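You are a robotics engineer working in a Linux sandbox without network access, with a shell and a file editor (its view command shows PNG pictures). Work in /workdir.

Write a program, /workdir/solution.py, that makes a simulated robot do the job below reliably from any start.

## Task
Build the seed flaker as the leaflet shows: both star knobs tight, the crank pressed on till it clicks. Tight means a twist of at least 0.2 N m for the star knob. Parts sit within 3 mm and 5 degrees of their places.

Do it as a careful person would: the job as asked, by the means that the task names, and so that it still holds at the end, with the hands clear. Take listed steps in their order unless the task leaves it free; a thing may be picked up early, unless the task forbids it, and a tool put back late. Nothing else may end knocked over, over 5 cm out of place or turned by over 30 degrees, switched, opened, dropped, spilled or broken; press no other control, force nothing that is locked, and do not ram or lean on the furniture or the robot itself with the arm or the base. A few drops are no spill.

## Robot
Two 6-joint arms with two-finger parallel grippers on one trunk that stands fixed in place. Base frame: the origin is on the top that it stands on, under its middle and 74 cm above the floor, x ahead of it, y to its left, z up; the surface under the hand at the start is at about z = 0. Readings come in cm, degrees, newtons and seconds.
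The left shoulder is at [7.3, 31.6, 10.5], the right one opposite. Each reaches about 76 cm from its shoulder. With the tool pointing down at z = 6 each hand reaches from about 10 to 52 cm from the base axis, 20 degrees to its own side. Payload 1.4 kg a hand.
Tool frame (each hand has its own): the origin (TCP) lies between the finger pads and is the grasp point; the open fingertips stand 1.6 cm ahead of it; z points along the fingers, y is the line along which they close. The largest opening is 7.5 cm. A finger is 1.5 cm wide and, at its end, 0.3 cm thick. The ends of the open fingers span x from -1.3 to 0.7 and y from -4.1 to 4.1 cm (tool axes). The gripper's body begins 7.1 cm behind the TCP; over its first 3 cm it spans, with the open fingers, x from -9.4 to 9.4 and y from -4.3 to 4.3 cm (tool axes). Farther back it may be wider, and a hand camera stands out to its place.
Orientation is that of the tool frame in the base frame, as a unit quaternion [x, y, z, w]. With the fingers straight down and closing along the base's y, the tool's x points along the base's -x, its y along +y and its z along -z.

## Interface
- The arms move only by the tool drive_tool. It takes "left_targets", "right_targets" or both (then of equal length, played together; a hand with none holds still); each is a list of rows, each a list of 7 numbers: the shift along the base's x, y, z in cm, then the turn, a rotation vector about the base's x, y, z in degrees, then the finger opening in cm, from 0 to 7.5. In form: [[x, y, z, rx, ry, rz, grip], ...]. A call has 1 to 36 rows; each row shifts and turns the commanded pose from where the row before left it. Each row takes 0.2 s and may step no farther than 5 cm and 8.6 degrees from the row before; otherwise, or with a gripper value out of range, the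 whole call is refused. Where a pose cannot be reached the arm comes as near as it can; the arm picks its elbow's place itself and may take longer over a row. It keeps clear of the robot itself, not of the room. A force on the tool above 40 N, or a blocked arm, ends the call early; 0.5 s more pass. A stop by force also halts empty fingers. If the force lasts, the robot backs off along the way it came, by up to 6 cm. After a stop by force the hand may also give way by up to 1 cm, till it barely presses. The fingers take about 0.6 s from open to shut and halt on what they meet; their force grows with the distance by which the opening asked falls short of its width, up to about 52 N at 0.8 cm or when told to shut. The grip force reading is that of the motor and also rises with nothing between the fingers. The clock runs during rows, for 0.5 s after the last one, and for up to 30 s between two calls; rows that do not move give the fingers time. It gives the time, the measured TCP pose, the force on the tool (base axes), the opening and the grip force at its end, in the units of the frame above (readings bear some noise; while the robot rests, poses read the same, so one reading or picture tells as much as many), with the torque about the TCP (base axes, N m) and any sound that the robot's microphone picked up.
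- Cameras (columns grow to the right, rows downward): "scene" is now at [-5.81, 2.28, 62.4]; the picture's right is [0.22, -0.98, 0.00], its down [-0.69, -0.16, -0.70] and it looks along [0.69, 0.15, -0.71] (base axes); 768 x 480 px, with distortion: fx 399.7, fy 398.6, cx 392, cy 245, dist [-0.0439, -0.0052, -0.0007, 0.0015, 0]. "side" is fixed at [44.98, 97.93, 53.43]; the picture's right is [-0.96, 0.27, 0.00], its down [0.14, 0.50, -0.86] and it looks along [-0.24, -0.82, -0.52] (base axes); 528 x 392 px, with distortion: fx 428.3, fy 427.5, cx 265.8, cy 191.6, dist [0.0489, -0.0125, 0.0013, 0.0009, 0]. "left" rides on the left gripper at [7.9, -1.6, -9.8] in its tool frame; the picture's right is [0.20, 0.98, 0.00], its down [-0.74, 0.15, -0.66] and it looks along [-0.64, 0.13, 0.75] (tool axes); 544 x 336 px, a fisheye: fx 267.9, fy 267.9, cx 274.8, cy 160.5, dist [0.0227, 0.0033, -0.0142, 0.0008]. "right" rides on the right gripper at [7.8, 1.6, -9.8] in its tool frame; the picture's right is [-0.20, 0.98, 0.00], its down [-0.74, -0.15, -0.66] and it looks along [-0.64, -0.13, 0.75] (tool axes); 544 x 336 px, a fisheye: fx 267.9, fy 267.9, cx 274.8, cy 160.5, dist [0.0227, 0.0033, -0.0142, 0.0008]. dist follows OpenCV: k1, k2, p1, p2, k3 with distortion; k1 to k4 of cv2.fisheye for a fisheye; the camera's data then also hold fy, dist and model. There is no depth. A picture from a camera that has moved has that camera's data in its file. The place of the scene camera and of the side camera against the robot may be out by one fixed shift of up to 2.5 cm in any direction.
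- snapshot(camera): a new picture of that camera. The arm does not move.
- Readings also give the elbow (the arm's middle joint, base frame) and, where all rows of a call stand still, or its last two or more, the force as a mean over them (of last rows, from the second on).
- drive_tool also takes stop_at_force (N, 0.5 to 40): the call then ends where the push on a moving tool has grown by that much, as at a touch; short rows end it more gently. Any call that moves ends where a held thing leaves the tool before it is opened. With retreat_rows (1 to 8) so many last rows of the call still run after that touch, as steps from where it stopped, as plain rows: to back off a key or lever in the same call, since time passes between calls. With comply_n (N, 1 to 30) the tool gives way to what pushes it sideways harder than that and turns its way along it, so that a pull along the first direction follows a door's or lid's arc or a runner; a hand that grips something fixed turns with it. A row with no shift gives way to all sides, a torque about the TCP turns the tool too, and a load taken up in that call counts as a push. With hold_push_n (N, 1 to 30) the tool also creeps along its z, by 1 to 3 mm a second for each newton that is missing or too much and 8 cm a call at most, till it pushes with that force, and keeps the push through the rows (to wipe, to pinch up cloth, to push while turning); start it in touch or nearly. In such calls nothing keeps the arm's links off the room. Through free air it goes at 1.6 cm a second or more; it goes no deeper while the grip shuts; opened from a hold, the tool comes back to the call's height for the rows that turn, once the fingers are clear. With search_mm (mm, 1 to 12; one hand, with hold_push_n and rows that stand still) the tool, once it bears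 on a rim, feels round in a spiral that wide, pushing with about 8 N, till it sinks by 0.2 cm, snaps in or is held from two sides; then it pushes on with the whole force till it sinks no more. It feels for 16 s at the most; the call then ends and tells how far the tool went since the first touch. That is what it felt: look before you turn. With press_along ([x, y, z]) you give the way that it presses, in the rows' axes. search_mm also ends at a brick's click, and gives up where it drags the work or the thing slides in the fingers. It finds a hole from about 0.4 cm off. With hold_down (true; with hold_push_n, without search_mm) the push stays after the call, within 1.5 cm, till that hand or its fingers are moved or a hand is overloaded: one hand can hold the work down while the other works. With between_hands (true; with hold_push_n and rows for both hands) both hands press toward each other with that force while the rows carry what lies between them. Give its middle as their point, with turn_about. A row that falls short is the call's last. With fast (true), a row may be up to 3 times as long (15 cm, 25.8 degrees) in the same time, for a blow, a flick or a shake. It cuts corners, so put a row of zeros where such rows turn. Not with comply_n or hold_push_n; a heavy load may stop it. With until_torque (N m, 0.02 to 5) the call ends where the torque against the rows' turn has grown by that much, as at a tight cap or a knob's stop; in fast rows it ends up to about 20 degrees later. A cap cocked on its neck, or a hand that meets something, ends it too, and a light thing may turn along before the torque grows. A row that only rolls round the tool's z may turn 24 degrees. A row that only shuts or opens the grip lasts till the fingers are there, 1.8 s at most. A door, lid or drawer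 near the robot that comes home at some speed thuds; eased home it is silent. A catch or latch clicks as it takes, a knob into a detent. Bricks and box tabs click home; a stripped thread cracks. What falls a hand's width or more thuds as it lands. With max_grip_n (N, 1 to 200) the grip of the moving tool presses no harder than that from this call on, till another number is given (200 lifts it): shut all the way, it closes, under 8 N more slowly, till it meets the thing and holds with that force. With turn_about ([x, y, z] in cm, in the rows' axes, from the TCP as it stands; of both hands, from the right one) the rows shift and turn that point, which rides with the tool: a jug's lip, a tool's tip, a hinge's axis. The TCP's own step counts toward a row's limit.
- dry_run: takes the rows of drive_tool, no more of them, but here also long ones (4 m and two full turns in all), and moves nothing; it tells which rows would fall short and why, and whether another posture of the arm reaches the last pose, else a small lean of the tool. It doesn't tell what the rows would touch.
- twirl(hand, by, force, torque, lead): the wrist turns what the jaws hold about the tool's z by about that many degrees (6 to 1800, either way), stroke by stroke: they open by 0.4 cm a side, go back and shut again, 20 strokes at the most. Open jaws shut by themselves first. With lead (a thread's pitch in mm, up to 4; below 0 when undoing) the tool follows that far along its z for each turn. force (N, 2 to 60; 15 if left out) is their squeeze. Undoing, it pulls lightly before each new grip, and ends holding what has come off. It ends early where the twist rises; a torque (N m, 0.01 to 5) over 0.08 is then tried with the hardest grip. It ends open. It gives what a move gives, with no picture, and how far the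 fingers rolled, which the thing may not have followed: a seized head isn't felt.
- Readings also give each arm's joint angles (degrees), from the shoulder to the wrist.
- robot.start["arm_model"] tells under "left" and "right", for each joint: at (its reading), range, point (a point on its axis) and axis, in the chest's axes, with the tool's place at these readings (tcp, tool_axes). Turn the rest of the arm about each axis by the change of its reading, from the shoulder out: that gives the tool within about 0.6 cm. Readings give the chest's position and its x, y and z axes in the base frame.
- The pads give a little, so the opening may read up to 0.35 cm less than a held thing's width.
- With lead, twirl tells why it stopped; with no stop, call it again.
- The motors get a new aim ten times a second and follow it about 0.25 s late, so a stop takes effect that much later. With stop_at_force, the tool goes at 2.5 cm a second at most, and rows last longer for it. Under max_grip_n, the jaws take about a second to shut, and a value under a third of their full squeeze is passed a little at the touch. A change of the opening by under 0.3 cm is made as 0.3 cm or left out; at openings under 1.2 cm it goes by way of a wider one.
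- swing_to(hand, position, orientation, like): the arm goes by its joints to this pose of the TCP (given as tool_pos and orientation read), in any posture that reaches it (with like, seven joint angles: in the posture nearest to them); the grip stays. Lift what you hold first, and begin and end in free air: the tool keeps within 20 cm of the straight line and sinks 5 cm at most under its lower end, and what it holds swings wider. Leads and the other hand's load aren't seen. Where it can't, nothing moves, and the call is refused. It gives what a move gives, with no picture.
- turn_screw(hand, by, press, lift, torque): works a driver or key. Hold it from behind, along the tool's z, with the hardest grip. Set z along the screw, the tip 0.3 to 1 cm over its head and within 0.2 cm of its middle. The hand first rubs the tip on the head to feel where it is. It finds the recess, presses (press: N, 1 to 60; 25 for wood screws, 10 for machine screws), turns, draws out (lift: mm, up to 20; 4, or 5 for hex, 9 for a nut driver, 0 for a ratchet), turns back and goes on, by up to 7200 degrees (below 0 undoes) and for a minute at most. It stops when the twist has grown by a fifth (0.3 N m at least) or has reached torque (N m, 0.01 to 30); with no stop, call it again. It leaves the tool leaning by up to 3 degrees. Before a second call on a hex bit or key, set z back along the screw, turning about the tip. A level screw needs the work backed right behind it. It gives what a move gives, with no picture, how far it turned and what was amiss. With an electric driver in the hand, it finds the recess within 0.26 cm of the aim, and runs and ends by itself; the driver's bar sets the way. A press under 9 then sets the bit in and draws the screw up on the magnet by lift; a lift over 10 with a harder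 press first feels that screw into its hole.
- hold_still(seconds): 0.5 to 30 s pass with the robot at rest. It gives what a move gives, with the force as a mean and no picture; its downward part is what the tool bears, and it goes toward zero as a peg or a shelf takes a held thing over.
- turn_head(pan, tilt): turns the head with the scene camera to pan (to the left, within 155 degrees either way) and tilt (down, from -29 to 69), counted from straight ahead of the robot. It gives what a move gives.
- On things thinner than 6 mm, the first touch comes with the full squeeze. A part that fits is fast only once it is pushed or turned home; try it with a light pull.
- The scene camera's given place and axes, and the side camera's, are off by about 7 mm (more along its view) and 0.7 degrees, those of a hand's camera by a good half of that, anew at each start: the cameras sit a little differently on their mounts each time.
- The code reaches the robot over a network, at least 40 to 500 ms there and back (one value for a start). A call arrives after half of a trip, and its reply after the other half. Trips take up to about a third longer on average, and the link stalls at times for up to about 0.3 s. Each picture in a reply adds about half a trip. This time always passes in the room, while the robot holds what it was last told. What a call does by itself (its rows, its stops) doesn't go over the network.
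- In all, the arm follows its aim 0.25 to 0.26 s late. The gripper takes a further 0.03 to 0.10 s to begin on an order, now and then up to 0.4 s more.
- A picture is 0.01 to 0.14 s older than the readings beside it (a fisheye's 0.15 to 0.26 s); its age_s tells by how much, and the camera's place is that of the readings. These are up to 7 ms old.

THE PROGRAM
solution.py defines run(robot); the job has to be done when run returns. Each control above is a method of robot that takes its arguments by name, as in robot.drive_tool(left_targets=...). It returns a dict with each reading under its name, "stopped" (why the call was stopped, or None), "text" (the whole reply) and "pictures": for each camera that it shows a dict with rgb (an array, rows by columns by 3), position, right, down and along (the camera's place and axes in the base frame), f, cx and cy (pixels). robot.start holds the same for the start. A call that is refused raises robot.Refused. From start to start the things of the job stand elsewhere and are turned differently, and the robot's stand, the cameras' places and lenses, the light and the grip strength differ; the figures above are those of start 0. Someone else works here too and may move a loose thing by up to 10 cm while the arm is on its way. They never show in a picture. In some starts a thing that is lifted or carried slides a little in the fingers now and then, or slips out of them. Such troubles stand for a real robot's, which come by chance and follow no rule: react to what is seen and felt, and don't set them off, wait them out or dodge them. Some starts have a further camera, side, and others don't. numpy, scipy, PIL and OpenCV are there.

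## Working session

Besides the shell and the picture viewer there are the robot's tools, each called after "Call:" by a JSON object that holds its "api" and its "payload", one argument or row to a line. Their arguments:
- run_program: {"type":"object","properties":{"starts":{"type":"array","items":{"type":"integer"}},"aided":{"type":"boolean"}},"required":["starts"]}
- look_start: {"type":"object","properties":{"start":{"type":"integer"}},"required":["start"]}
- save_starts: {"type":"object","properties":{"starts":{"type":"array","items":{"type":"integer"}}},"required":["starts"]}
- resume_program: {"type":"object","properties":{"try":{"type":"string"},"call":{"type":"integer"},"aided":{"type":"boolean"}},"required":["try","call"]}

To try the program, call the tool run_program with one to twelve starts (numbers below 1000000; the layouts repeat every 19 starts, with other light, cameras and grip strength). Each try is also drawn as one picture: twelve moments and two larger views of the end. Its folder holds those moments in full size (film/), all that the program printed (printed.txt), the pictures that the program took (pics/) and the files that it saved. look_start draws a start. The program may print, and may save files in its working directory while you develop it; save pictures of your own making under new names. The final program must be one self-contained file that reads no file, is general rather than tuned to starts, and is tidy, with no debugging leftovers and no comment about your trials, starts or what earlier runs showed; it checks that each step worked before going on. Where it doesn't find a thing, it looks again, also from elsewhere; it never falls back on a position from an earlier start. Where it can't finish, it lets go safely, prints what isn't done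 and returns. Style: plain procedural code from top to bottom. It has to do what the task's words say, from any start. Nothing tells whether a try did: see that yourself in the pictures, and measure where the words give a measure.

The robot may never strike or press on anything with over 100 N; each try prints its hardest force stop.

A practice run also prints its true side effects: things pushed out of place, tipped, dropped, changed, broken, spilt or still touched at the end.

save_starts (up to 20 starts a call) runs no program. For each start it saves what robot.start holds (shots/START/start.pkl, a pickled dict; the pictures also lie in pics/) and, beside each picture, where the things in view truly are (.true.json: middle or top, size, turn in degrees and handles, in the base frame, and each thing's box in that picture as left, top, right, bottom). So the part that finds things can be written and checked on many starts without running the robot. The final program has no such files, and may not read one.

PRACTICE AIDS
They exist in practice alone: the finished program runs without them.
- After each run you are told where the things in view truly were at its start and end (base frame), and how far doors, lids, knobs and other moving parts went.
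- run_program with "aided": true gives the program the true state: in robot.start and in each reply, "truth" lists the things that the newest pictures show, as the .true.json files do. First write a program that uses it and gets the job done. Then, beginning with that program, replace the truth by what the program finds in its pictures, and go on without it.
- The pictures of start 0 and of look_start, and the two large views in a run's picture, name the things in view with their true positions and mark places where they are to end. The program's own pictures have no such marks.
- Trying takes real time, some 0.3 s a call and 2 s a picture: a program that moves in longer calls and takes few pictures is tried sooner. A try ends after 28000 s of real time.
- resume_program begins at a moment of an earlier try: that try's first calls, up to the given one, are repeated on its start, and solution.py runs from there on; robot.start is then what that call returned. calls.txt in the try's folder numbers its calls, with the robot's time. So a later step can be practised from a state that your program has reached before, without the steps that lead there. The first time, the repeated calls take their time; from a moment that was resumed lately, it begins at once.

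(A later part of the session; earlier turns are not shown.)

View /workdir/v/a.jpg

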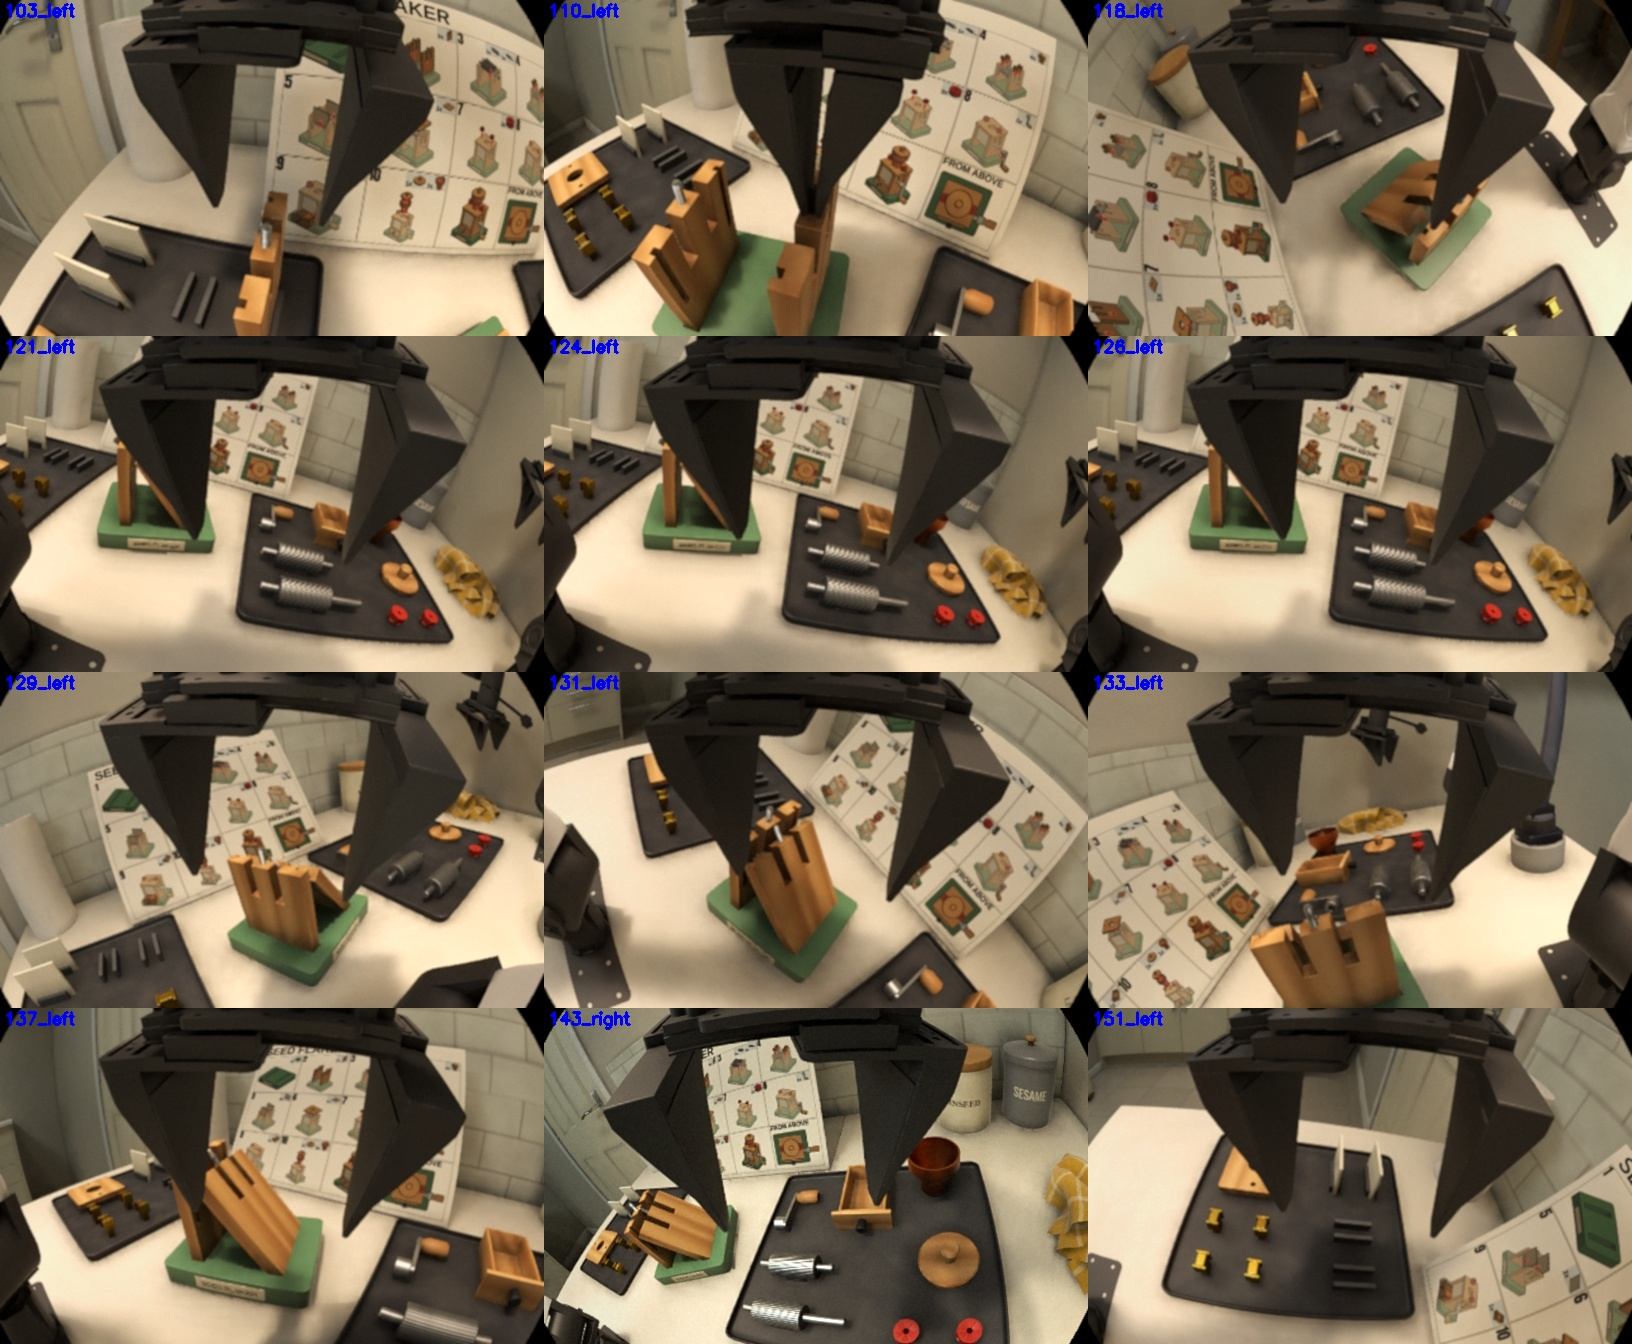

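View /workdir/v/show.jpg

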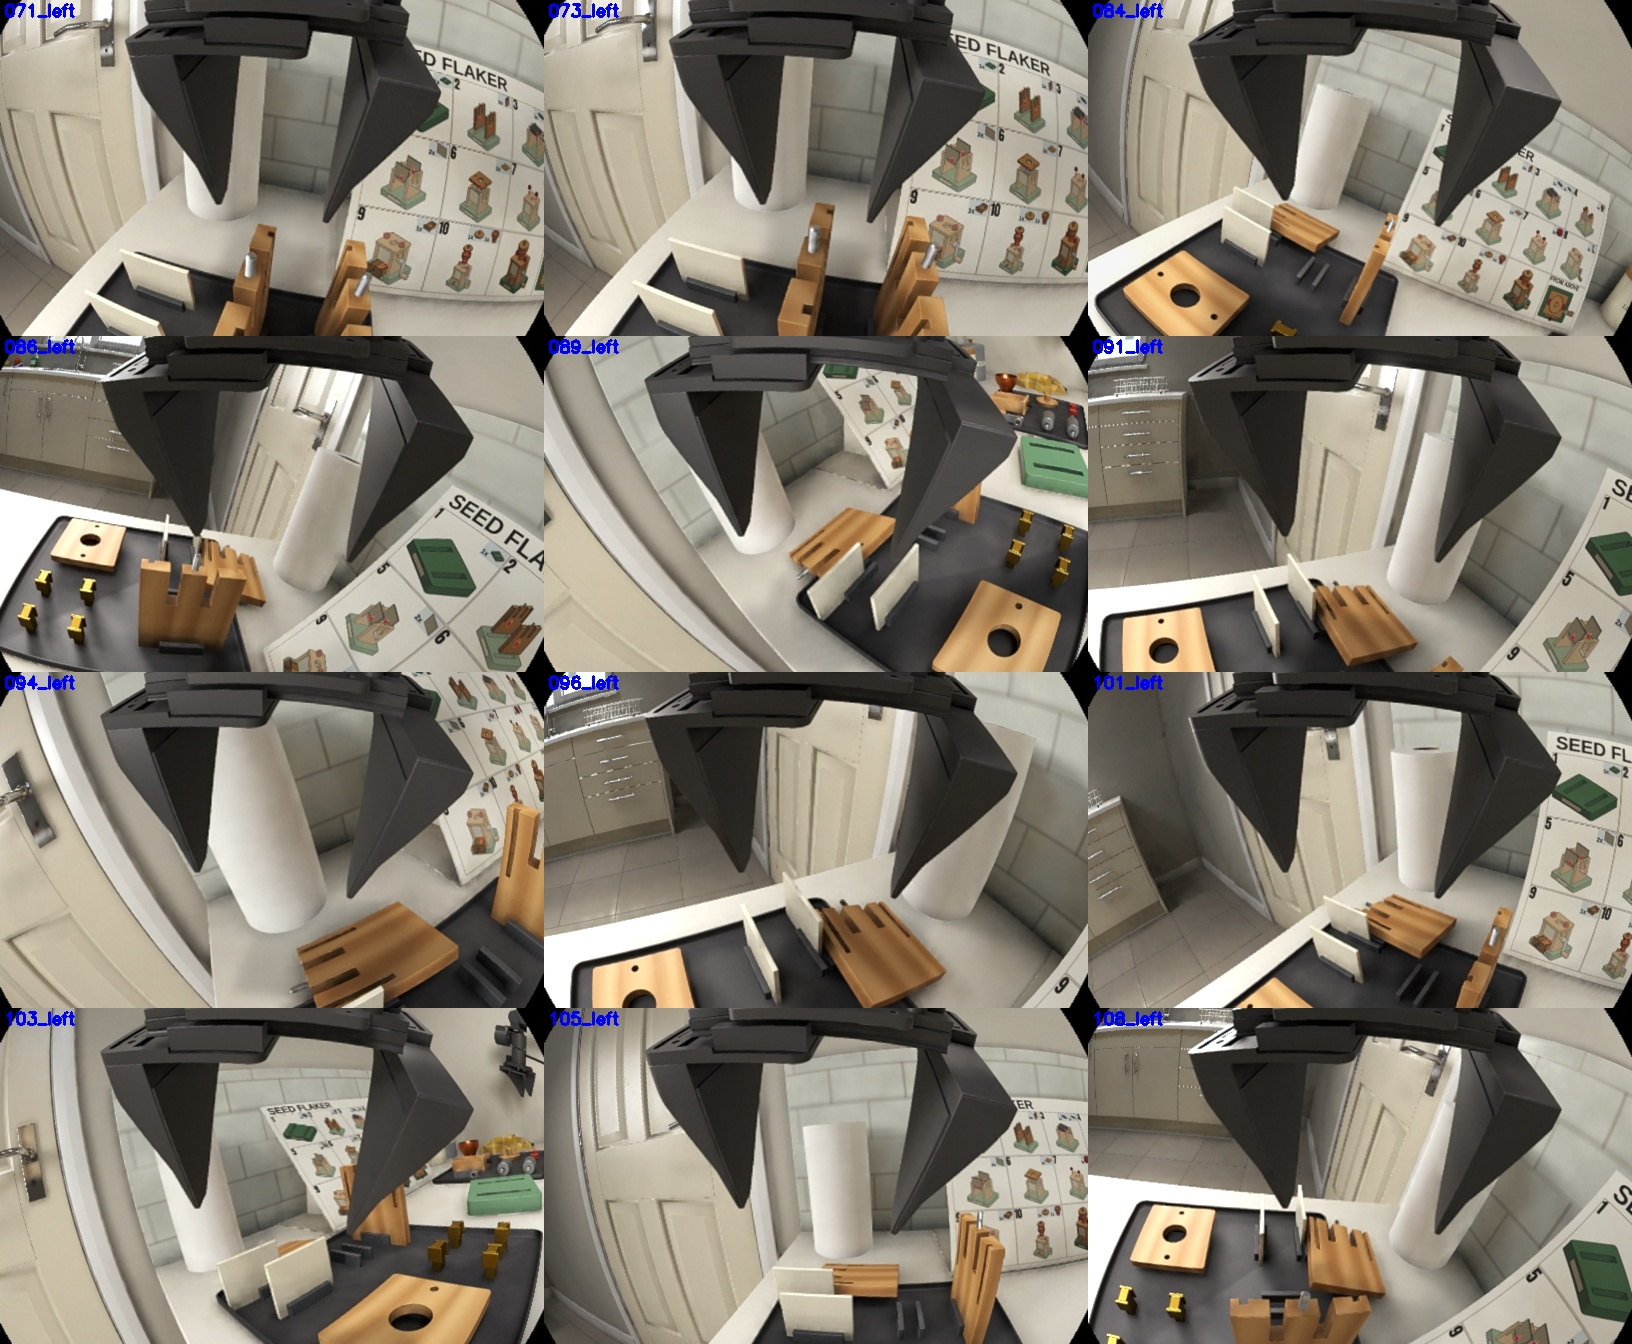

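```bash
cd /workdir && cat src/50_motion.py
```

```text
# ------------------------------------------------------------------------------------------ moving
# Goals are motor angles. The joints trail their aims by an amount that is learnt on the way, and
# they stop at the same place only when they come in the same way: that is what settle is for.

BACK_OFF = np.array([1.8, -1.8, -1.8, 1.8, 1.8, 1.8])
EASING = (1, 1, 0.5, 0.25, 0.12, 0.06, 0.025, 0, 0)
FRICTION = np.array([0.25, 0.5, 0.35, 0.35, 0.35, 0.25])
MOST_LAG = np.array([1.6, 1.6, 1.6, 3.5, 3.5, 3.5])
STIFFNESS = np.array([1.4, 1.4, 1.4, 0.175, 0.175, 0.175])
WEIGHTS = {"foot": 10, "side": 1.2, "long": 3.8, "short": 3.7, "block": 0.5, "panel": 0.3, "top": 0.8, "knob": 0.1,
           "crank": 0.8, "drawer": 1.2, "hopper": 1.3, "lid": 0.3}
PITCH = np.array([0, 1, 1, 1, 0, 0])
MAST = np.array([[0, 0, z, 2.5 if z else 6] for z in range(0, 60, 4)], float)


def other(hand):
    return HANDS[hand == "left"]


def must(stopped, doing):
    if stopped:
        raise Trouble(f"an arm was stopped while {doing}: {stopped}")


def rows_to(arm, aims):
    rows = []
    for aim in aims:
        step = np.concatenate([aim[:3, 3] - arm.aim[:3, 3], turn_of(aim[:3, :3] @ arm.aim[:3, :3].T)])
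        count = int(max(norm(step[:3]) / 4.9, norm(step[3:]) / 8.5)) + 1
        rows += [[float(x) for x in step / count] + [float(arm.grip)]] * count
        arm.aim = aim
    return rows


def drive(hand, aims, **options):
    """Sends the tool through these aims, a row each; tells why it stopped, or None."""
    arm = WORLD.arms[hand]
    rows = rows_to(arm, aims)
    for first in range(0, len(rows), 36):
        reply = note(WORLD.robot.drive_tool(**{hand + "_targets": rows[first:first + 36]}, **options))
        stopped = reply["stopped"] or next((key for key in reply if "out of reach" in key), None)
        if stopped:
            arm.aim, arm.planned = read_tool(reply, hand), arm.q
            WORLD.adrift |= set(HANDS) - {hand} if reply["stopped"] else {hand}
            return stopped
    return None


def yielding(arm, q, force, point):
    """By how much the soft joints give way to a force (N) on a point of the tool."""
    T, points, axes = chain(arm, q + arm.errors[:6])
    return np.cross(axes, apply(T, point) - points) @ force / 100 / STIFFNESS


def play(hand, path, push=np.zeros(3), point=UP, **options):
    """Runs through these motor angles, bearing the load and pushing with a force at a point of the tool.

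    A joint that turns against the way in which it settles is given its friction's worth more.
    """
    arm, aims, load = WORLD.arms[hand], [], load_of(hand)
    weight, middle = (WEIGHTS[kind_of(arm.holds)], apply(load[1], load[0]["middle"])) if load else (0, UP)
    for q in path:
        arm.course = np.where(np.abs(q - arm.planned) > 0.02, np.sign(q - arm.planned) + np.sign(BACK_OFF), arm.course)
        arm.planned = q
        extra = yielding(arm, q, weight * UP, middle) + yielding(arm, q, push, point) + arm.course * FRICTION
        aims.append(chain(arm, q - arm.lag + extra)[0])
    return drive(hand, aims, **options)


def set_grip(hand, width):
    arm = WORLD.arms[hand]
    arm.grip = float(np.clip(width, 0, 7.5))
    drive(hand, [arm.aim])
    return arm.width


def surroundings(hand, skip=(), other_at=None):
    """What that hand has to keep clear of: the parts, and the other arm as it stands or at given angles."""
    skip = set(skip) | {WORLD.arms[hand].holds}
    bodies = [(shape_of(name), pose(name), 0) for name in sorted(WORLD.found - skip)] + list(WORLD.unknown.values())
    balls = [MAST]
    for q in [WORLD.arms[other(hand)].q] if other_at is None else other_at:
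        bodies += [(shape, T, 1.0)
                   for shape, T in gripper_bodies(true_tool(other(hand), q), WORLD.arms[other(hand)].width)]
        balls.append(link_balls(other(hand), q))
    middles = np.array([apply(T, shape["middle"]) for shape, T, _ in bodies]).reshape(-1, 3)
    return bodies, middles, np.array([shape["radius"] for shape, _, _ in bodies]), np.vstack(balls)


def room_at(points):
    """How far points are from what stands round the trays: leaflet, jars, wall, wall shelf and cloth."""
    rear = max([tray.T[0, 3] + tray.half[0] for tray in WORLD.trays], default=55)
    right = min([tray.T[1, 3] - tray.half[1] for tray in WORLD.trays], default=-25)
    x, y, z = (points - (rear, right, 0)).T
    return np.min([1 + 0.45 * z - x, 7 - x, y + 26, np.maximum(x + 42, 50 - z), np.maximum(y + 6, z - 6)], axis=0)


def clearances(hand, q, around, width=None, load=None):
    """How far the arm and its load (shape, pose in the tool) are from the floor, the room, the robot and each body."""
    bodies, middles, radii, balls = around
    tool, links = true_tool(hand, q), link_balls(hand, q)
    own = gripper_bodies(tool, WORLD.arms[hand].width if width is None else width)
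    own += [(load[0], tool @ load[1])] if load else []
    fixed = [((links[5:, 2] - links[5:, 3]).min(), (room_at(links[5:, :3]) - links[5:, 3]).min(),
              (norm(links[:, None, :3] - balls[:, :3], axis=2) - links[:, 3:] - balls[:, 3]).min() + 1.5)]
    rooms, near = np.full(len(bodies), FAR), np.vstack([balls, links[:4]])
    for i in np.nonzero((norm(links[5:, None, :3] - middles, axis=2) - links[5:, 3:] - radii).min(0) < FAR)[0]:
        shape, T, _ = bodies[i]
        rooms[i] = min(FAR, (distance_to(shape, apply(inv(T), links[5:, :3])) - links[5:, 3]).min() + 1)
    for shape, T in own:
        points = apply(T, shape["points"])
        fixed.append(((points[:, 2] - floor_under(points) * (3 if load else 1)).min(), room_at(points).min(),
                      (distance_to(shape, apply(inv(T), near[:, :3])) - near[:, 3]).min() + 1))
        for i in np.nonzero(distance_to(shape, apply(inv(T), middles)) - radii < rooms)[0]:
            rooms[i] = min(rooms[i], gap(shape, T, *bodies[i][:2]) - bodies[i][2])
    return np.r_[np.minimum(np.min(fixed, axis=0), FAR), rooms]


def clearance(*arguments, **options):
    return clearances(*arguments, **options).min()


def load_of(hand):
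    name = WORLD.arms[hand].holds
    return name and (shape_of(name), relative(name, hand))


def sweep(hand, a, b):
    """About how far any point of the hand or its load goes from a to b."""
    arm = WORLD.arms[hand]
    A, B = chain(arm, a)[0], chain(arm, b)[0]
    return norm(A[:3, 3] - B[:3, 3]) + 0.2 * norm(turn_of(inv(A) @ B)) + 0.03 * norm(a - b)


def route(hand, goal, around):
    """Motor angles to go through on a clear way to goal, and how much room that way leaves.

    The way is found on a road map whose roads are checked as needed.
    """
    start, load, dice = WORLD.arms[hand].q, load_of(hand), WORLD.dice
    stops, checked = [start, goal], set()
    rooms = [clearances(hand, q, around, load=load) for q in stops]

    def passable(i, j, need):
        length, done = sweep(hand, stops[i], stops[j]) + 1e-6, min(max(rooms[i].min() - 0.5, 0.7), 3)
        while done < length:
            room = clearances(hand, stops[i] + (stops[j] - stops[i]) * done / length, around, load=load)
            ease_off = 0.12 * (need - 1) * np.array([[done], [length - done]]) - 0.3 / need
            if (room < np.minimum(need, (np.array([rooms[i], rooms[j]]) + ease_off).min(0))).any():
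                return False
            done += max(0.8, room.min())
        return True

    for extra, need in ((0, 3), (24, 3), (60, 3), (60, 2.4), (60, 1.9), (90, 1.4), (150, 1.0)):
        for i in range(extra):
            end = i % 4 // 2
            if i % 2:
                q = start + (goal - start) * np.clip(dice.uniform(-0.5, 1.5), 0, 1)
                q = q + dice.uniform(0.2, 1.3) * dice.normal((0, -14, -14, 5, 0, 0), (12, 12, 14, 14, 6, 12))
            else:
                x, y, up, back = dice.uniform((-14, -14, 0, 0), (14, 14, 10, 8)) * ((i % 3 > 0,) * 2 + (1, i % 5 < 2))
                q = motors_for(hand, at(x, y, up) @ true_tool(hand, stops[end]) @ at(z=-back))
            room = clearances(hand, q, around, load=load) if joint_margin(hand, q) > 2 else np.full(1, -9)
            if (room > (need if i % 2 else np.minimum(need, rooms[end] - 0.1))).all():
                stops.append(q)
                rooms.append(room)
        costs = norm((np.array(stops)[:, None] - np.array(stops)) * (1, 1, 1, 0.7, 0.7, 0.5), axis=2) + 5
        distant = costs > np.sort(costs)[:, min(14, len(stops) - 1), None]
        costs[2:, 2:][(distant & distant.T)[2:, 2:]] = 0
        while True:
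            before, way = dijkstra(costs, indices=1, return_predecessors=True)[1], [0]
            if before[0] < 0:
                break
            while way[-1] != 1:
                way.append(before[way[-1]])
            roads = sorted((sorted(road, key=lambda i: rooms[i].min()) for road in zip(way, way[1:])),
                           key=lambda road: rooms[road[0]].min())
            for road in map(tuple, roads):
                if road not in checked and not passable(*road, need):
                    costs[road] = costs[road[::-1]] = 0
                    break
                checked.add(road)
            else:
                return [stops[i] for i in way], need
    raise Trouble(f"the {hand} arm finds no clear way")


def paced(hand, stops, room):
    """Rows along the stops that start and end gently, and go the slower the less room there is."""
    arm, path, pace = WORLD.arms[hand], [], np.array([3.5, 7.8]) * room / 3
    for a, b in zip(stops, stops[1:]):
        poses = [chain(arm, a + (b - a) * s)[0] for s in np.linspace(0, 1, 5)]
        steps = np.array([twist_of(inv(A) @ B) for A, B in zip(poses, poses[1:])])
        count = int(4 * (norm(steps.reshape(-1, 2, 3), axis=2) / pace).max()) + 1
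        shares = np.r_[0.4, np.arange(count) + 1, count + 0.6, count + 0.8] / (count + 0.8)
        path += [a + (b - a) * s for s in shares]
    return path


def travel(hand, goal, exact=False):
    """Goes to these motor angles by a clear way; exact settles there."""
    end = goal + BACK_OFF if exact else goal
    together, alone = (clearance(hand, end, surroundings(hand, WORLD.found, other_at), load=load_of(hand))
                       for other_at in (None, []))
    if together < alone - 1 and WORLD.arms[other(hand)].holds is None:
        park(other(hand))
    path = paced(hand, *route(hand, end, surroundings(hand)))
    if exact:
        settle(hand, goal, path)
    else:
        must(play(hand, path + [goal] * (1 + 2 * (hand in WORLD.adrift))), "on its way")
        check_arrival(hand, goal)


def correct_aim(arm, miss):
    """The robot's own aim drifts, and is unsure after a call was cut short; a miss in free air tells by how much."""
    there, meant = chain(arm, arm.planned + miss)[0], chain(arm, arm.planned)[0]
    arm.aim = frame((arm.aim + there - meant)[:3, 3], (there @ inv(meant) @ arm.aim)[:3, :3])


def check_arrival(hand, goal):
    """Whether the arm has come as near to its goal as it usually does."""
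    arm = WORLD.arms[hand]
    miss = sweep(hand, arm.q, goal)
    log("arrived %.1f" % miss)
    if miss > 4:
        raise Trouble(f"the {hand} arm has met something on its way")
    if miss > 1.1 or hand in WORLD.adrift:
        WORLD.adrift.discard(hand)
        correct_aim(arm, arm.q - goal)
        return False
    return True


def settle(hand, goal, lead_in=(), moving=np.ones(6), back=BACK_OFF, in_free_air=True):
    """Comes to rest at these motor angles, always from the same side, and learns how far the joints trail."""
    arm = WORLD.arms[hand]
    goal = np.where(moving, goal, arm.planned)
    must(play(hand, list(lead_in) + [goal + back * moving * share for share in EASING[bool(len(lead_in)):]]),
         "on its way")
    miss = (arm.q - goal) * moving * (not lead_in or check_arrival(hand, goal))
    arm.lag = np.clip(arm.lag + miss - np.clip(miss * 0.55, -0.13, 0.13), TRAILING - MOST_LAG, TRAILING + MOST_LAG)
    if in_free_air and (np.abs(arm.lag - TRAILING) > MOST_LAG / 2).any():
        log("drift", arm.lag - TRAILING)
        correct_aim(arm, arm.lag - TRAILING)
        arm.lag = TRAILING


def reach(hand, tool):
    """The motor angles for a tool pose, or for one close to it at the joints' limits."""
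    q, limits = motors_for(hand, tool), WORLD.arms[hand].limits
    if joint_margin(hand, q) < -LEAST_ELBOW * 0.7:
        raise Trouble(f"the {hand} arm can't reach")
    return np.clip(q, limits[:, 0] + 0.5, limits[:, 1] - 0.5)


def straight(hand, A, B, step=1.0):
    """Motor angles along the straight line from one tool pose to another."""
    change = twist_of(inv(A) @ B)
    count = int(max(norm(change[:3]) / step, norm(change[3:]) / 4)) + 1
    return [reach(hand, between(A, B, (i + 1) / count)) for i in range(count)]


def shift(hand, by, step=1.0):
    """Moves the tool straight by so much; tells why it stopped, or None."""
    path = straight(hand, pose(hand), frame(by) @ pose(hand), step)
    return play(hand, path + path[-1:])


def park(hand):
    """Swings the arm to its own side, out of the cameras' way."""
    azimuth, out, height = (112, 42, 17) if hand == "left" else (-20, 22, 20)
    point = WORLD.arms[hand].points[0] * (1, 1, 0) + heading(azimuth) * out + height * UP
    travel(hand, motors_for(hand, tool_at(point, azimuth, 25)))
```

```bash
cd /workdir && cat src/60_looking.py
```

```text
# ----------------------------------------------------------------------------------------- looking

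def viewpoint(hand, targets, around, aside=(), distances=(20, 34), facing=None, covers=None, tries=120):
    """Motor angles from which the hand's camera sees most of each group of target points.

    Views that differ from those out of the places in aside are preferred, and those straight against facing.
    """
    arm = WORLD.arms[hand]
    lens = arm.lens
    middle, mount = np.mean([points.mean(0) for points in targets], axis=0), relative(hand + " eye", hand)
    bodies, balls = covers or (part_screens(), NOTHING[1])
    views = []
    for i in range(tries * 6):
        turn, down, pitch, roll = WORLD.dice.uniform((-85, 12, -22, -20), (85, 70, 3, 20))
        camera = at(*middle, bearing(middle - arm.points[0]) + turn) @ turned(y=90 + down) @ turned(z=90 + roll)
        distance, pan = WORLD.dice.uniform(*distances), WORLD.dice.uniform(-18, 18)
        camera = camera @ at(z=-distance) @ turned(x=pitch) @ turned(y=pan)
        q = arm.q if i == 0 else motors_for(hand, camera @ inv(mount))
        if joint_margin(hand, q) < 3:
            continue
        tool = true_tool(hand, q)
        camera = tool @ mount
        fingers = [(shape, T, 0.3) for shape, T in gripper_bodies(tool, 7.5)[:2]]
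        shares = [(in_view(lens, to_pixels(lens, apply(inv(camera), points)) * 1.1 - (27, 14))
                   & unhidden(points, camera[:3, 3], (bodies + fingers, balls))).mean() for points in targets]
        ray = (middle - camera[:3, 3]) / norm(middle - camera[:3, 3])
        novelty = min([norm(np.cross(ray, middle - eye)) / norm(middle - eye) for eye in aside], default=1)
        merit = np.prod(np.add(shares, 0.02)) ** (1 / len(shares))
        merit *= (0.25 + novelty) / np.sqrt(norm(middle - camera[:3, 3]))
        merit *= 1 if facing is None else (1 - ray @ facing) ** 6
        views += [(merit * (1.25 if i == 0 else 1), q)] * bool(np.sort(shares)[-2:].min() > 0.1)
        if len(views) >= tries:
            break
    for _, q in sorted(views, key=lambda view: -view[0]):
        if clearance(hand, q, around, 7.5) > 2.5:
            return q
    return None


def free_hand_near(point):
    return min(HANDS, key=lambda hand: norm(WORLD.arms[hand].points[0] - point) + 99 * bool(WORLD.arms[hand].holds))


def go_and_look(hand, targets, aside=(), distances=(20, 34), facing=None):
    """A picture of the target points from a good place, or None if there is none."""
    q = viewpoint(hand, targets, surroundings(hand), aside, distances, facing)
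    if q is None:
        return None
    WORLD.arms[hand].grip = 7.5
    travel(hand, q)
    return take(hand)


def area_points(middle, half):
    return corners(*(np.linspace(m + 2 - h, m + h - 2, 7) for m, h in zip(middle, half)), (1, 4))


def blind_box(middle, half, height):
    """A body that keeps the arms out of a box in which parts may stand unseen."""
    shape = new_shape()
    add_solid(shape, corners(*((-h, h) for h in half), (0, height)), None)
    return finished(shape), at(*middle), 0


def bench():
    """The middle and the half sides of the area that the trays span, with a strip in front of them."""
    low = np.min([tray.T[:2, 3] - tray.half for tray in WORLD.trays], axis=0) - (7, 1)
    high = np.max([tray.T[:2, 3] + tray.half for tray in WORLD.trays], axis=0) + 1
    return (low + high) / 2, (high - low) / 2


def tray_places():
    return np.vstack([apply(tray.T, grid((0, 0), tray.half - 1.5)) for tray in WORLD.trays])


def survey():
    """Finds the trays and all parts, and learns the errors of the arms and of their cameras on the way."""
    for hand in HANDS:
        park(hand)
    WORLD.found = set()
    for pan, tilt in ((20, 54), (28, 48), (10, 50)):
        note(WORLD.robot.turn_head(pan=pan, tilt=tilt))
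        scene = take("scene")
        WORLD.trays = find_trays(scene)
        if len(WORLD.trays) == 2 and search([scene], "foot", grid(*bench())):
            break
    else:
        raise Trouble("the foot and the two trays are not in sight")
    for name in PARTS[1:]:
        if kind_of(name) not in ("side", "long", "short", "panel", "crank"):
            search([scene], name, tray_places())
    WORLD.unknown = {hand: blind_box(tray.T[:2, 3], tray.half, 14.5) for hand, tray in zip(HANDS, WORLD.trays)}
    pictures, votes = [], {name: 0 for name in PARTS}
    for hand, tray in zip(HANDS, WORLD.trays):
        foot, places = apply(pose("foot"), SHAPES["foot"]["edges"][::8, :3]) + 0.1 * UP, []
        for targets in ([[foot]] if hand == "left" else []) + [[area_points(tray.T[:2, 3], tray.half)]] * 3:
            picture = go_and_look(hand, targets, places, (26, 42))
            if picture is not None:
                track_fingers(picture)
                for name, seen in track_all(picture, WORLD.found).items():
                    votes[name] += {True: 1, False: -1, None: 0}[seen]
                places.append(pose(picture.eye)[:3, 3])
                pictures.append(keep(picture, len(pictures)))
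        if hand == "left":
            park(hand)
    WORLD.trays = find_trays(scene) or WORLD.trays
    WORLD.found -= {name for name in PARTS if votes[name] <= 0}
    for lean, name in product((RESTING, LEANING), PARTS):
        if name not in WORLD.found:
            search(pictures + [scene], name, grid(*bench()) if name == "foot" else tray_places(), lean=lean)
    if "foot" not in WORLD.found:
        raise Trouble("the foot is not in sight")
    vote = sum(label_side(picture) for picture in pictures + [scene])
    log("label", vote, votes)
    if vote < 0:
        set_node("foot", None, pose("foot") @ turned(z=180), RESTING + SLIDING * 0.2)
    for name in PARTS:
        if name not in WORLD.found:
            look_for(name, upright=True)
    WORLD.unknown = {}
    for name in ("side 1", "side 2", "short roller"):
        make_sure(name)
    WORLD.racks = [middle_of(name) for name in WORLD.found
                   if kind_of(name) in ("side", "panel", "long", "short", "top")]


def look_for(name, upright=False):
    """Searches for a part with the hands' cameras: first round where it was last, then all over the top.

    upright is for a part that can't have fallen over.
    """
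    shape, (middle, half) = shape_of(name), bench()
    areas = [(middle_of(name)[:2], (13, 13))] if name in WORLD.nodes else []
    areas += [(middle + half * (0, share), half * (1, 0.4)) for share in (-0.66, 0.66, 0)]
    riders = set(WORLD.seats) - {name} if name == "foot" else set()
    before = pose(name) if name in WORLD.nodes else at()
    lying = shape["laid_out"] + shape["rests"][1:] * (not upright)
    ways = [(lying, RESTING), (lying, LEANING)] + [(shape["slants"], LEANING)] * (not upright)

    def look(targets, distances):
        aside = [pose(picture.eye)[:3, 3] for picture in pictures]
        picture = go_and_look(free_hand_near(targets.mean(0)), [targets], aside, distances)
        if picture is not None:
            track_all(picture, WORLD.found - riders - {name})
            pictures.append(keep(picture, len(pictures)))

    def merit_of(places, way):
        WORLD.found -= riders
        merit = search(pictures, name, places, *way)
        WORLD.found |= riders
        log("look for", name, places.mean(0), len(way[0]), merit, merit and twist_of(pose(name)))
        return merit

    def proves_true():
        """Looks twice more from close by, and takes the way of resting that suits all pictures best."""
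        for _ in range(2):
            look(apply(pose(name), shape["points"][::3]), 2 * shape["radius"] + np.array([13, 21]))
        places = grid(middle_of(name)[:2], (2.5, 2.5))
        best = max(ways, key=lambda way: merit_of(places, way) * (1.5 if way[1] is RESTING else 1))
        return merit_of(places, best)

    for middle, half in areas:
        pictures = []
        for tries in ([], ways[:1], ways):
            WORLD.unknown["search"] = blind_box(middle, half, shape["points"][:, 2].max() + 3)
            look(area_points(middle, half), (22, 40))
            del WORLD.unknown["search"]
            if any(merit_of(grid(middle, half), way) and proves_true() for way in tries):
                if name == "foot" and abs(yaw_of(inv(before) @ pose(name))) > 90:
                    set_resting(name, pose(name) @ turned(z=180), RESTING + SLIDING * 0.2)
                if kind_of(name) in TELLTALES:
                    make_sure(name)
                return
    raise Trouble(f"the {name} is nowhere to be seen")


def make_sure(name):
    """A side's faces look alike, and so do the rollers' ends: looks closely for the grooves or the long shaft."""
    bearer = name if kind_of(name) == "side" else "long roller"
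    _, points, _, normal = TELLTALES[kind_of(name)]
    votes, places, trust = dict.fromkeys(product(dict.fromkeys([bearer, name]), (0, 180)), 0), [], 0
    for part, turn in list(votes) * 2:
        T = pose(part) @ turned(z=turn)
        targets, facing = apply(T, points + np.multiply(normal, 0.5)), T[:3, :3] @ normal
        picture = go_and_look(free_hand_near(targets[0]), [targets], places, (15, 28), facing)
        if picture is None:
            continue
        places.append(pose(picture.eye)[:3, 3])
        for part in {bearer, name} & WORLD.found:
            loosen(part, *slip_of(part))
            seen = track(picture, part)
            trust += {True: 2, False: -1, None: 0}[seen]
            for turn in (0, 180) if seen else ():
                votes[part, turn] += stripe_vote(picture, part, pose(part) @ turned(z=turn))
        log("votes", votes)
        if np.diff(sorted(votes.values()))[-1] > 1.2:
            break
    if trust < 0:
        lose(name, "isn't where it seemed to be")
    part, turn = max(votes, key=votes.get)
    set_resting(part, pose(part) @ turned(z=turn), RESTING + SLIDING * 0.2)
    exchange(part, bearer)
```

```bash
cd /workdir && grep -h "left the tool" runs/0[34]*/printed.txt | sed 's/Trying again, as an arm was stopped while //' | cut -c1-70 | sort | uniq -c | sort -rn | head -30; for f in runs/0[34]*/log.txt; do grep -B12 "TROUBLE.*\(left the tool\|has slipped\)" $f | grep -E "^[0-9]+ at |TROUBLE" | cut -c1-75 | tr '\n' '|' | sed "s#^\(.\)#$f \1#;s/$/\n/" ; done | cut -c1-260; grep -n "IN_FINGERS\|def slip_of" -A0 src/*.py; sed -n '/^def slip_of/,/^def track_all/p' src/40_vision.py; sed -n '/^def evidence/,/^def find_trays/p' src/40_vision.py
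```

```text
      1 on its way: stopped in row 6 (left hand): the held thing left the tool
      1 lifting the top: stopped in row 5 (left hand): the held thing left the
      1 lifting the block 4: stopped in row 5 (left hand): the held thing left
runs/035_start8/log.txt 130 at block 1 [ 0.04  0.   -0.18  0.05  0.04 -0.02] 2.01|132 TROUBLE the left arm was stopped on its way: stopped in row 7 (left han|
runs/036_start7/log.txt 651 at hopper [ 0.12 -0.03 -0.28  0.31 -0.26  0.3 ] 0.38|653 TROUBLE the right arm was stopped on its way: stopped in row 7 (right h|
runs/036_start9/log.txt 513 at top [-0.73  0.44 -0.52 -0.58 -0.58  0.42] 3.44|518 TROUBLE the right arm was stopped on its way: stopped in row 26 (left h|
runs/038_start12/log.txt 1160 at panel 2 [-0.72 -1.67  0.71  1.55 -0.79  1.34] 0.0|1164 TROUBLE the panel 2 has slipped out|1213 at panel 2 [-1.87 -2.3  -1.46  4.24 -2.72  1.34] 0.0|1217 TROUBLE the panel 2 has slipped out|1217 TROUBLE SKIP panel 2 the panel 2
runs/038_start16/log.txt 209 at block 3 [ 0.2   0.11 -0.14 -0.26  0.02 -0.14] 2.02|210 TROUBLE an arm was stopped while lifting the block 3: stopped in row 5 |
runs/039_start22/log.txt 236 at block 4 [-0.04  0.06 -0.08  0.14  0.    0.14] 2.01|237 TROUBLE an arm was stopped while lifting the block 4: stopped in row 5 |
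runs/041_start27/log.txt 701 at drawer [ 0.26 -0.09 -0.47  0.1   0.35  0.12] 0.92|702 TROUBLE an arm was stopped while lifting the drawer: stopped in row 5 (|
runs/041_start29/log.txt 107 at side 1 [-0.12  0.    0.21  0.25  0.25 -0.01] 1.33|112 TROUBLE the side 1 has slipped|
runs/042_start36/log.txt 114 TROUBLE the side 2 has slipped|
runs/044_start49/log.txt 208 at block 4 [-0.08  0.02  0.01  0.24  0.27  0.04] 2.01|209 TROUBLE an arm was stopped while lifting the block 4: stopped in row 5 |
src/30_state.py:11:IN_FINGERS = np.array([0.5, 0.1, 0.5, 2, 7, 2])
--
src/40_vision.py:320:def slip_of(name):
--
src/40_vision.py:324:        return IN_FINGERS, pose(parent) @ at(z=1)
--
src/80_handling.py:18:        set_node(name, hand, T, IN_FINGERS * (slide, 1, slide, 1, 1, 1), pose(hand) @ at(z=1))
--
src/80_handling.py:23:    set_node(name, hand, T, IN_FINGERS, pose(hand) @ at(z=1))
def slip_of(name):
    """How a part may have shifted unseen: in the fingers, in its seat or on the top."""
    parent = WORLD.nodes[name].parent
    if parent in HANDS:
        return IN_FINGERS, pose(parent) @ at(z=1)
    if parent == "foot":
        axes = frame(pose(name)[:3, 3], pose("foot")[:3, :3])
        if name in WORLD.seats:
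            return (0.06, 0.06, 0.02, 0.7, 0.7, 0.5), axes
        return np.r_[0.06 + 0.3 * np.abs(PLACES[name].way), 1.5, 1.5, 0.7], axes
    tips = pose(name)[2, 2] < 0.998 or kind_of(name) in ("side", "panel")
    return SLIDING * 0.7 + LEANING * 0.5 * tips, at(*middle_of(name))


def track(picture, name):
    """Refines a part's pose: True if it was seen, False if it isn't where believed, None if out of sight."""
    fit, holder = measure(picture, name), WORLD.nodes[name].parent
    remote = holder in HANDS and holder != picture.camera
    loose, slip = (holder, (4 * PLAY, pose(holder))) if remote else (name, slip_of(name))
    enough = 15 if remote or name in WORLD.seats else 6
    if fit is not None and fit.amount > enough and (fit.quality < 0.72 or not fit.good):
        wide = measure(picture, name, spread_of(name, *slip))
        if wide is not None and wide.good and wide.quality > fit.quality + 0.12 and wide.amount > 0.7 * fit.amount:
            loosen(loose, *slip)
            fit = wide
    if fit is not None and fit.good:
        learn(name, picture.eye, fit.T, fit.information, fit.pull)
    return fit and fit.good


def track_all(picture, names):
def evidence(picture, name):
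    """How much the picture speaks for the part being where it is believed, or against it."""
    fit = measure(picture, name)
    if fit is None:
        return 0, None
    return (fit.quality + 0.5 * min(fit.colour, 0.8) - 0.004 * fit.surprise - 0.92) * np.sqrt(fit.amount), fit


def middle_of(name):
    return apply(pose(name), shape_of(name)["middle"])


def set_resting(name, T, sigma):
    set_node(name, None, T, sigma, at(*apply(T, shape_of(name)["middle"])))


def laid_flat(T, rest):
    """The pose nearest to T that has the height and the slant of rest."""
    return at(*T[:2, 3], rest[2, 3], yaw_of(T @ inv(rest))) @ frame(turn=rest[:3, :3])


def grid(middle, half):
    """Places half a centimetre apart in a rectangle on the top."""
    return np.stack(np.meshgrid(*[np.arange(-h, h, 0.5) + m for m, h in zip(middle, half)], 0), -1).reshape(-1, 3)


def search(pictures, name, places, rests=None, lean=RESTING):
    """Looks for a part over these places, as laid out or resting in these ways, and starts it afresh if it is there.

    lean tells how far it may be from resting just so.
    """
    WORLD.found.discard(name)
    rests = rests or shape_of(name)["laid_out"]
    for part in WORLD.found:
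        shape = shape_of(part)
        local = apply(inv(pose(part)), places + middle_of(part)[2] * UP) - shape["middle"]
        places = places[(np.abs(local) > np.ptp(shape["points"], axis=0) / 2 + 0.7).any(1)]
    hopes = []
    for picture in pictures:
        for T in placings(picture, name, places, rests):
            set_resting(name, T, lean + SLIDING * 0.5)
            merit, fit = evidence(picture, name)
            if merit > 0:
                seen = pose(picture.eye) @ fit.T
                hopes.append((merit, laid_flat(seen, T) if lean is RESTING else seen, picture))
    best, best_merit, tried = None, 0.5, []
    for merit, T, source in sorted(hopes, key=lambda hope: -hope[0]):
        if (len(tried) > 30
                or any(norm(twist_of(inv(T) @ before) / (1, 1, 1, 15, 15, 15)) < 0.4 for before in tried)
                or any(gap(shape_of(name), T, shape_of(part), pose(part)) < -3 * lean[2] or
                       norm(apply(T, shape_of(name)["middle"]) - middle_of(part)) < 2.2 for part in WORLD.found)):
            continue
        tried.append(T)
        set_resting(name, T, lean + SLIDING * 0.3)
        merit += sum(evidence(picture, name)[0] for picture in pictures if picture is not source)
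        if merit > best_merit:
            best, best_merit = (T, source), merit
    if best is None:
        return False
    set_resting(name, best[0], lean + SLIDING * 0.4)
    WORLD.found.add(name)
    for picture in sorted(pictures, key=lambda picture: picture is not best[1]):
        track(picture, name)
    return best_merit


def label_side(picture):
    """Above zero if the picture shows the foot's label at its front or none at its back, else below."""
    T, eye, vote = pose("foot"), pose(picture.eye), 0
    for s in (-1, 1):
        points = apply(T, corners(np.linspace(-2.4, 2.4, 9), [s * 6.55], (0.95, 1.3, 1.65)))
        uv = to_pixels(picture.lens, apply(inv(eye), points))
        shown = in_view(picture.lens, uv) & unhidden(points, eye[:3, 3], screens(picture))
        if shown.any():
            area = cv2.contourArea(cv2.convexHull(uv[shown].astype(np.float32)))
            green = look_up(colour_map(picture, "green")[None], uv[shown], 0).mean()
            vote += s * (green - 0.5) * np.sqrt(area)
    return vote


def stripe_vote(picture, name, T):
    """From 1 if the picture shows the part's telltale stripe where the pose T would have it, to -1 if it shows none."""
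    body, points, flank, normal = TELLTALES[kind_of(name)]
    camera, across = pose(picture.eye), corners([0], np.arange(-8, 9) * flank / 5, [0])
    eye = apply(inv(T), camera[:3, 3])
    uv = to_pixels(picture.lens, apply(inv(camera) @ T, points[:, None] + across))
    shown = (in_view(picture.lens, uv).all(1) & (norm(uv[:, 0] - uv[:, 5], axis=1) > 2.5)
             & ~behind(body, points, eye, 0)
             & unhidden(apply(T, points), camera[:3, 3], screens(picture, name)))
    if shown.sum() < 3:
        return 0
    profile = np.median(np.log(sample(picture.image, uv[shown]).mean(2) + 0.02), axis=0)
    first, second = profile[5:-5] - profile[:-10], profile[5:-5] - profile[10:]
    contrast = (np.minimum(np.abs(first), np.abs(second)) * (first * second > 0)).max()
    frontal = (eye - points) @ normal / norm(eye - points, axis=1)
    return np.clip(contrast / 0.1 - 1.6, -1, 1) * np.mean(np.clip(frontal / 0.35 - 1, 0, 1) * shown)


def find_trays(picture):
```

```bash
cd /workdir && W=220 ./lg 041_start29 106 122 | head -40; W=220 ./lg 042_start36 104 135 | head -60; grep -l "has slipped\|left the tool" runs/0[34]*/printed.txt runs/0[34]*/log.txt | xargs -n1 dirname | sort -u | tr '\n' ' '; ls runs/041_start29/st | head -60 | tr '\n' ' '
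```

```text
106 l11} t=423 ([42.96, 45.28, 10.83], [4.2, 1.6, 1.3], 3.6) 
107 l1} t=424 ([42.88, 45.26, 10.84], [4.2, 1.2, 0.8], 1.33) 
107 at side 1 [-0.12 0. 0.21 0.25 0.25 -0.01] 1.33
108 l5} t=426 ([42.77, 45.12, 13.97], [-3.4, -2.2, -2.9], 1.3) 
109 l36} t=434 ([30.41, 14.24, 20.58], [2.4, -1.5, 1.6], 1.3) 
110 l15} t=438 ([27.81, 20.3, 14.66], [-1.0, -1.1, -0.7], 1.3) 
110 arrived 0.3
111 pic left |side 1 q0.47 c0.89 s13 a68 BAD |side 1 wide q0.62 c0.98 s17 a46 |foot q0.95 c0.85 s0 a16 
112 pic left |side 1 q0.74 c0.98 s0 a64 
112 in hand side 1 [-0.8 0.12 -1.53 1.77 -3.21 0.39] 11
112 TROUBLE the side 1 has slipped
112 CHECK t112
113 pic left |side 1 q0.74 c0.98 s0 a64 
113 in hand side 1 [-0.05 0.01 0.08 0.02 -0.36 -0.02] 19
114 l7} t=444 ([27.75, 20.37, 17.41], [-2.8, 0.4, -3.9], 1.3) 
115 r5} t=446 ([26.08, -36.79, 19.83], [0.1, -0.2, 1.1], 7.5) 
115 arrived 0.2
116 l9} t=448 ([28.25, 20.59, 16.44], [0.5, -1.3, -0.2], 1.3) 
117 pic left |side 1 q0.73 c0.98 s0 a64 |foot q0.94 c0.80 s0 a19 
118 r22} t=455 ([37.25, 9.67, 10.99], [-5.3, -4.3, -2.7], 7.5) 
118 arrived 0.1
119 pic right |foot q0.94 c0.98 s10 a27 |side 1 q0.29 c0.95 s3 a29 BAD |side 1 wide q0.92 c0.94 s30 a35 
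120 r18} t=460 ([19.01, 7.78, 12.05], [-0.8, -3.4, -2.2], 7.5) 
120 arrived 0.6
121 l9} t=463 ([27.81, 20.4, 15.64], [-0.1, -0.5, 1.3], 1.3) 
122 pic left |foot q0.48 c0.96 s9 a16 BAD |foot wide q0.69 c0.79 s7 a18 |side 1 q0.69 c0.98 s2 a63 |side 1 wide q0.74 c0.98 s1 a64 

104 pic left |foot q0.86 c0.89 s2 a14 |side 1 q0.69 c0.97 s1 a47 |side 1 wide q0.70 c0.97 s0 a47 
104 saw {'foot': True, 'side 1': True}
105 pic right |foot q0.73 c0.88 s1 a27 |side 1 q0.73 c0.84 s1 a19 
105 saw {'foot': True, 'side 1': True}
105 seated side 1 [Y, Y] [ 0.01 0.01 0.06 0.05 -0.14 0.02] [ 0.01 0.01 0.06 0.05 -0.14 0.02]
105 CHECK side 1
105 TIME wall 555 robot 292 cpu 225
106 l28} t=427 ([44.05, 48.84, 16.13], [-1.6, -1.4, -1.0], 5.06) 
106 arrived 0.2
107 pic left |side 2 q0.75 c0.97 s3 a49 
107 saw {'side 2': True}
107 over side 2 [ 0.09 -0.07 -0.11 0.14 -0.14 0.4 ]
108 l11} t=430 ([44.03, 49.05, 10.55], [5.0, 1.4, 1.0], 3.54) 
109 l1} t=431 ([44.05, 49.02, 10.48], [3.9, 0.2, 1.2], 1.34) 
109 at side 2 [ 0.15 0.1 0.06 0.11 0.2 -0.03] 1.34
110 l5} t=433 ([44.05, 48.98, 13.82], [-5.2, -2.6, -3.9], 1.3) 
111 l36} t=441 ([36.18, 25.82, 15.61], [-0.8, -0.7, 9.1], 1.3) 
112 l1} t=442 ([36.18, 25.83, 15.61], [-1.3, -1.2, 8.6], 1.3) 
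112 arrived 1.9
113 pic left |side 2 q0.42 c0.90 s4 a46 BAD |side 2 wide q0.45 c0.85 s10 a53 BAD |foot q0.96 c0.72 s0 a8 |side 1 q0.82 c0.90 s0 a74 
113 saw {'side 2': False, 'foot': True, 'side 1': True}
114 pic left |side 2 q0.70 c0.97 s1 a44 |side 2 wide q0.71 c0.94 s0 a46 
114 in hand side 2 [-0.85 -0.04 -2.66 0.08 -0.68 -0.26] 3
114 TROUBLE the side 2 has slipped
114 CHECK t114
115 pic left |side 2 q0.69 c0.95 s0 a45 |side 2 wide q0.69 c0.95 s0 a45 
115 in hand side 2 [-0.02 0.01 0.04 -0.05 -0.04 0.03] 10
116 l4} t=447 ([36.22, 25.86, 15.75], [-2.3, 0.2, -3.8], 1.3) 
117 r36} t=456 ([25.69, -38.56, 19.88], [2.1, 0.2, 2.2], 7.5) 
117 arrived 0.3
118 l9} t=458 ([36.47, 26.04, 15.88], [0.4, -0.1, -0.8], 1.3) 
119 pic left |foot q0.93 c0.79 s0 a10 |side 2 q0.65 c0.93 s2 a45 |side 2 wide q0.67 c0.93 s0 a46 |side 1 q0.82 c0.89 s0 a74 
119 saw {'foot': True, 'side 2': True, 'side 1': True}
120 r25} t=465 ([41.39, 12.09, 15.4], [-2.4, -2.8, -1.2], 7.5) 
120 arrived 0.4
121 pic right |foot q0.68 c0.71 s6 a23 |foot wide q0.70 c0.71 s1 a23 |side 2 q0.83 c0.98 s2 a27 |side 1 q0.83 c0.83 s1 a9 
121 saw {'foot': True, 'side 2': True, 'side 1': True}
122 r34} t=473 ([17.51, 11.7, 9.28], [0.1, -3.3, -1.7], 7.5) 
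122 arrived 0.7
123 l9} t=476 ([36.2, 26.02, 15.91], [-0.6, -0.9, 0.2], 1.3) 
124 pic left |foot q0.83 c0.60 s0 a10 |side 2 q0.69 c0.92 s0 a45 |side 2 wide q0.70 c0.92 s0 a45 |side 1 q0.80 c0.89 s1 a74 
124 saw {'foot': True, 'side 2': True, 'side 1': True}
125 pic right |foot q0.70 c0.76 s2 a20 |foot wide q0.69 c0.76 s0 a19 |side 2 q0.87 c0.92 s1 a26 |side 1 q0.82 c0.83 s0 a21 
125 saw {'foot': True, 'side 2': True, 'side 1': True}
125 line side 2 0.23 [-1.39 0.36 0. ] [1.66 0.82 1.11] [1. 1. 1. 1. 1. 1.]
126 l9} t=479 ([36.35, 26.0, 15.88], [-0.7, -0.6, -0.2], 1.3) 
126 line side 2 0.20 [-0.35 0.45 0. ] [0.51 0.07 0.53] [ True True True True True True]
127 l9} t=481 ([36.34, 25.94, 15.7], [-2.0, -0.2, -1.5], 1.3) 
127 line side 2 0.02 [0.62 0.22 0. ] [0.65 0.41 0.22] [ True False False False True True]
128 l9} t=484 ([36.32, 26.01, 15.83], [-1.2, -0.4, -0.7], 1.3) 
128 line side 2 0.15 [-0.37 0.03 0. ] [0.39 0.09 0.32] [False True True True False False]
129 l6} t=485 ([36.52, 25.99, 15.01], [-0.1, -0.6, -0.6], 1.3) 
129 entered side 2 0.66 [-0.57 -0.62 0. ] [0.32 0.47 0.32 1.7 1.41 1.65]
130 l7} t=487 ([36.35, 25.92, 14.07], [3.0, -0.5, 4.2], 1.3) 
130 home side 2 -0.01 [ 0.78 -0.14 0. ]
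131 l1} t=488 ([36.5, 25.9, 14.11], [2.0, -1.2, 1.6], 2.49) 
132 l5} t=490 ([36.45, 25.9, 15.86], [-2.5, 0.3, -1.9], 2.49) 
133 pic left |foot q0.92 c0.92 s1 a10 |side 2 q0.75 c0.93 s2 a54 |side 1 q0.81 c0.91 s2 a74 
133 saw {'foot': True, 'side 2': True, 'side 1': True}
runs/035_start8 runs/036_start4 runs/036_start5 runs/036_start7 runs/036_start9 runs/038_start12 runs/038_start16 runs/039_start19 runs/039_start22 runs/041_start27 runs/041_start28 runs/041_start29 runs/042_start36 runs/042_start37 runs/044_start49 runs/046_start62 runs/046_start63 runs/046_start68 ls: cannot access 'runs/041_start29/st': No such file or directory
```

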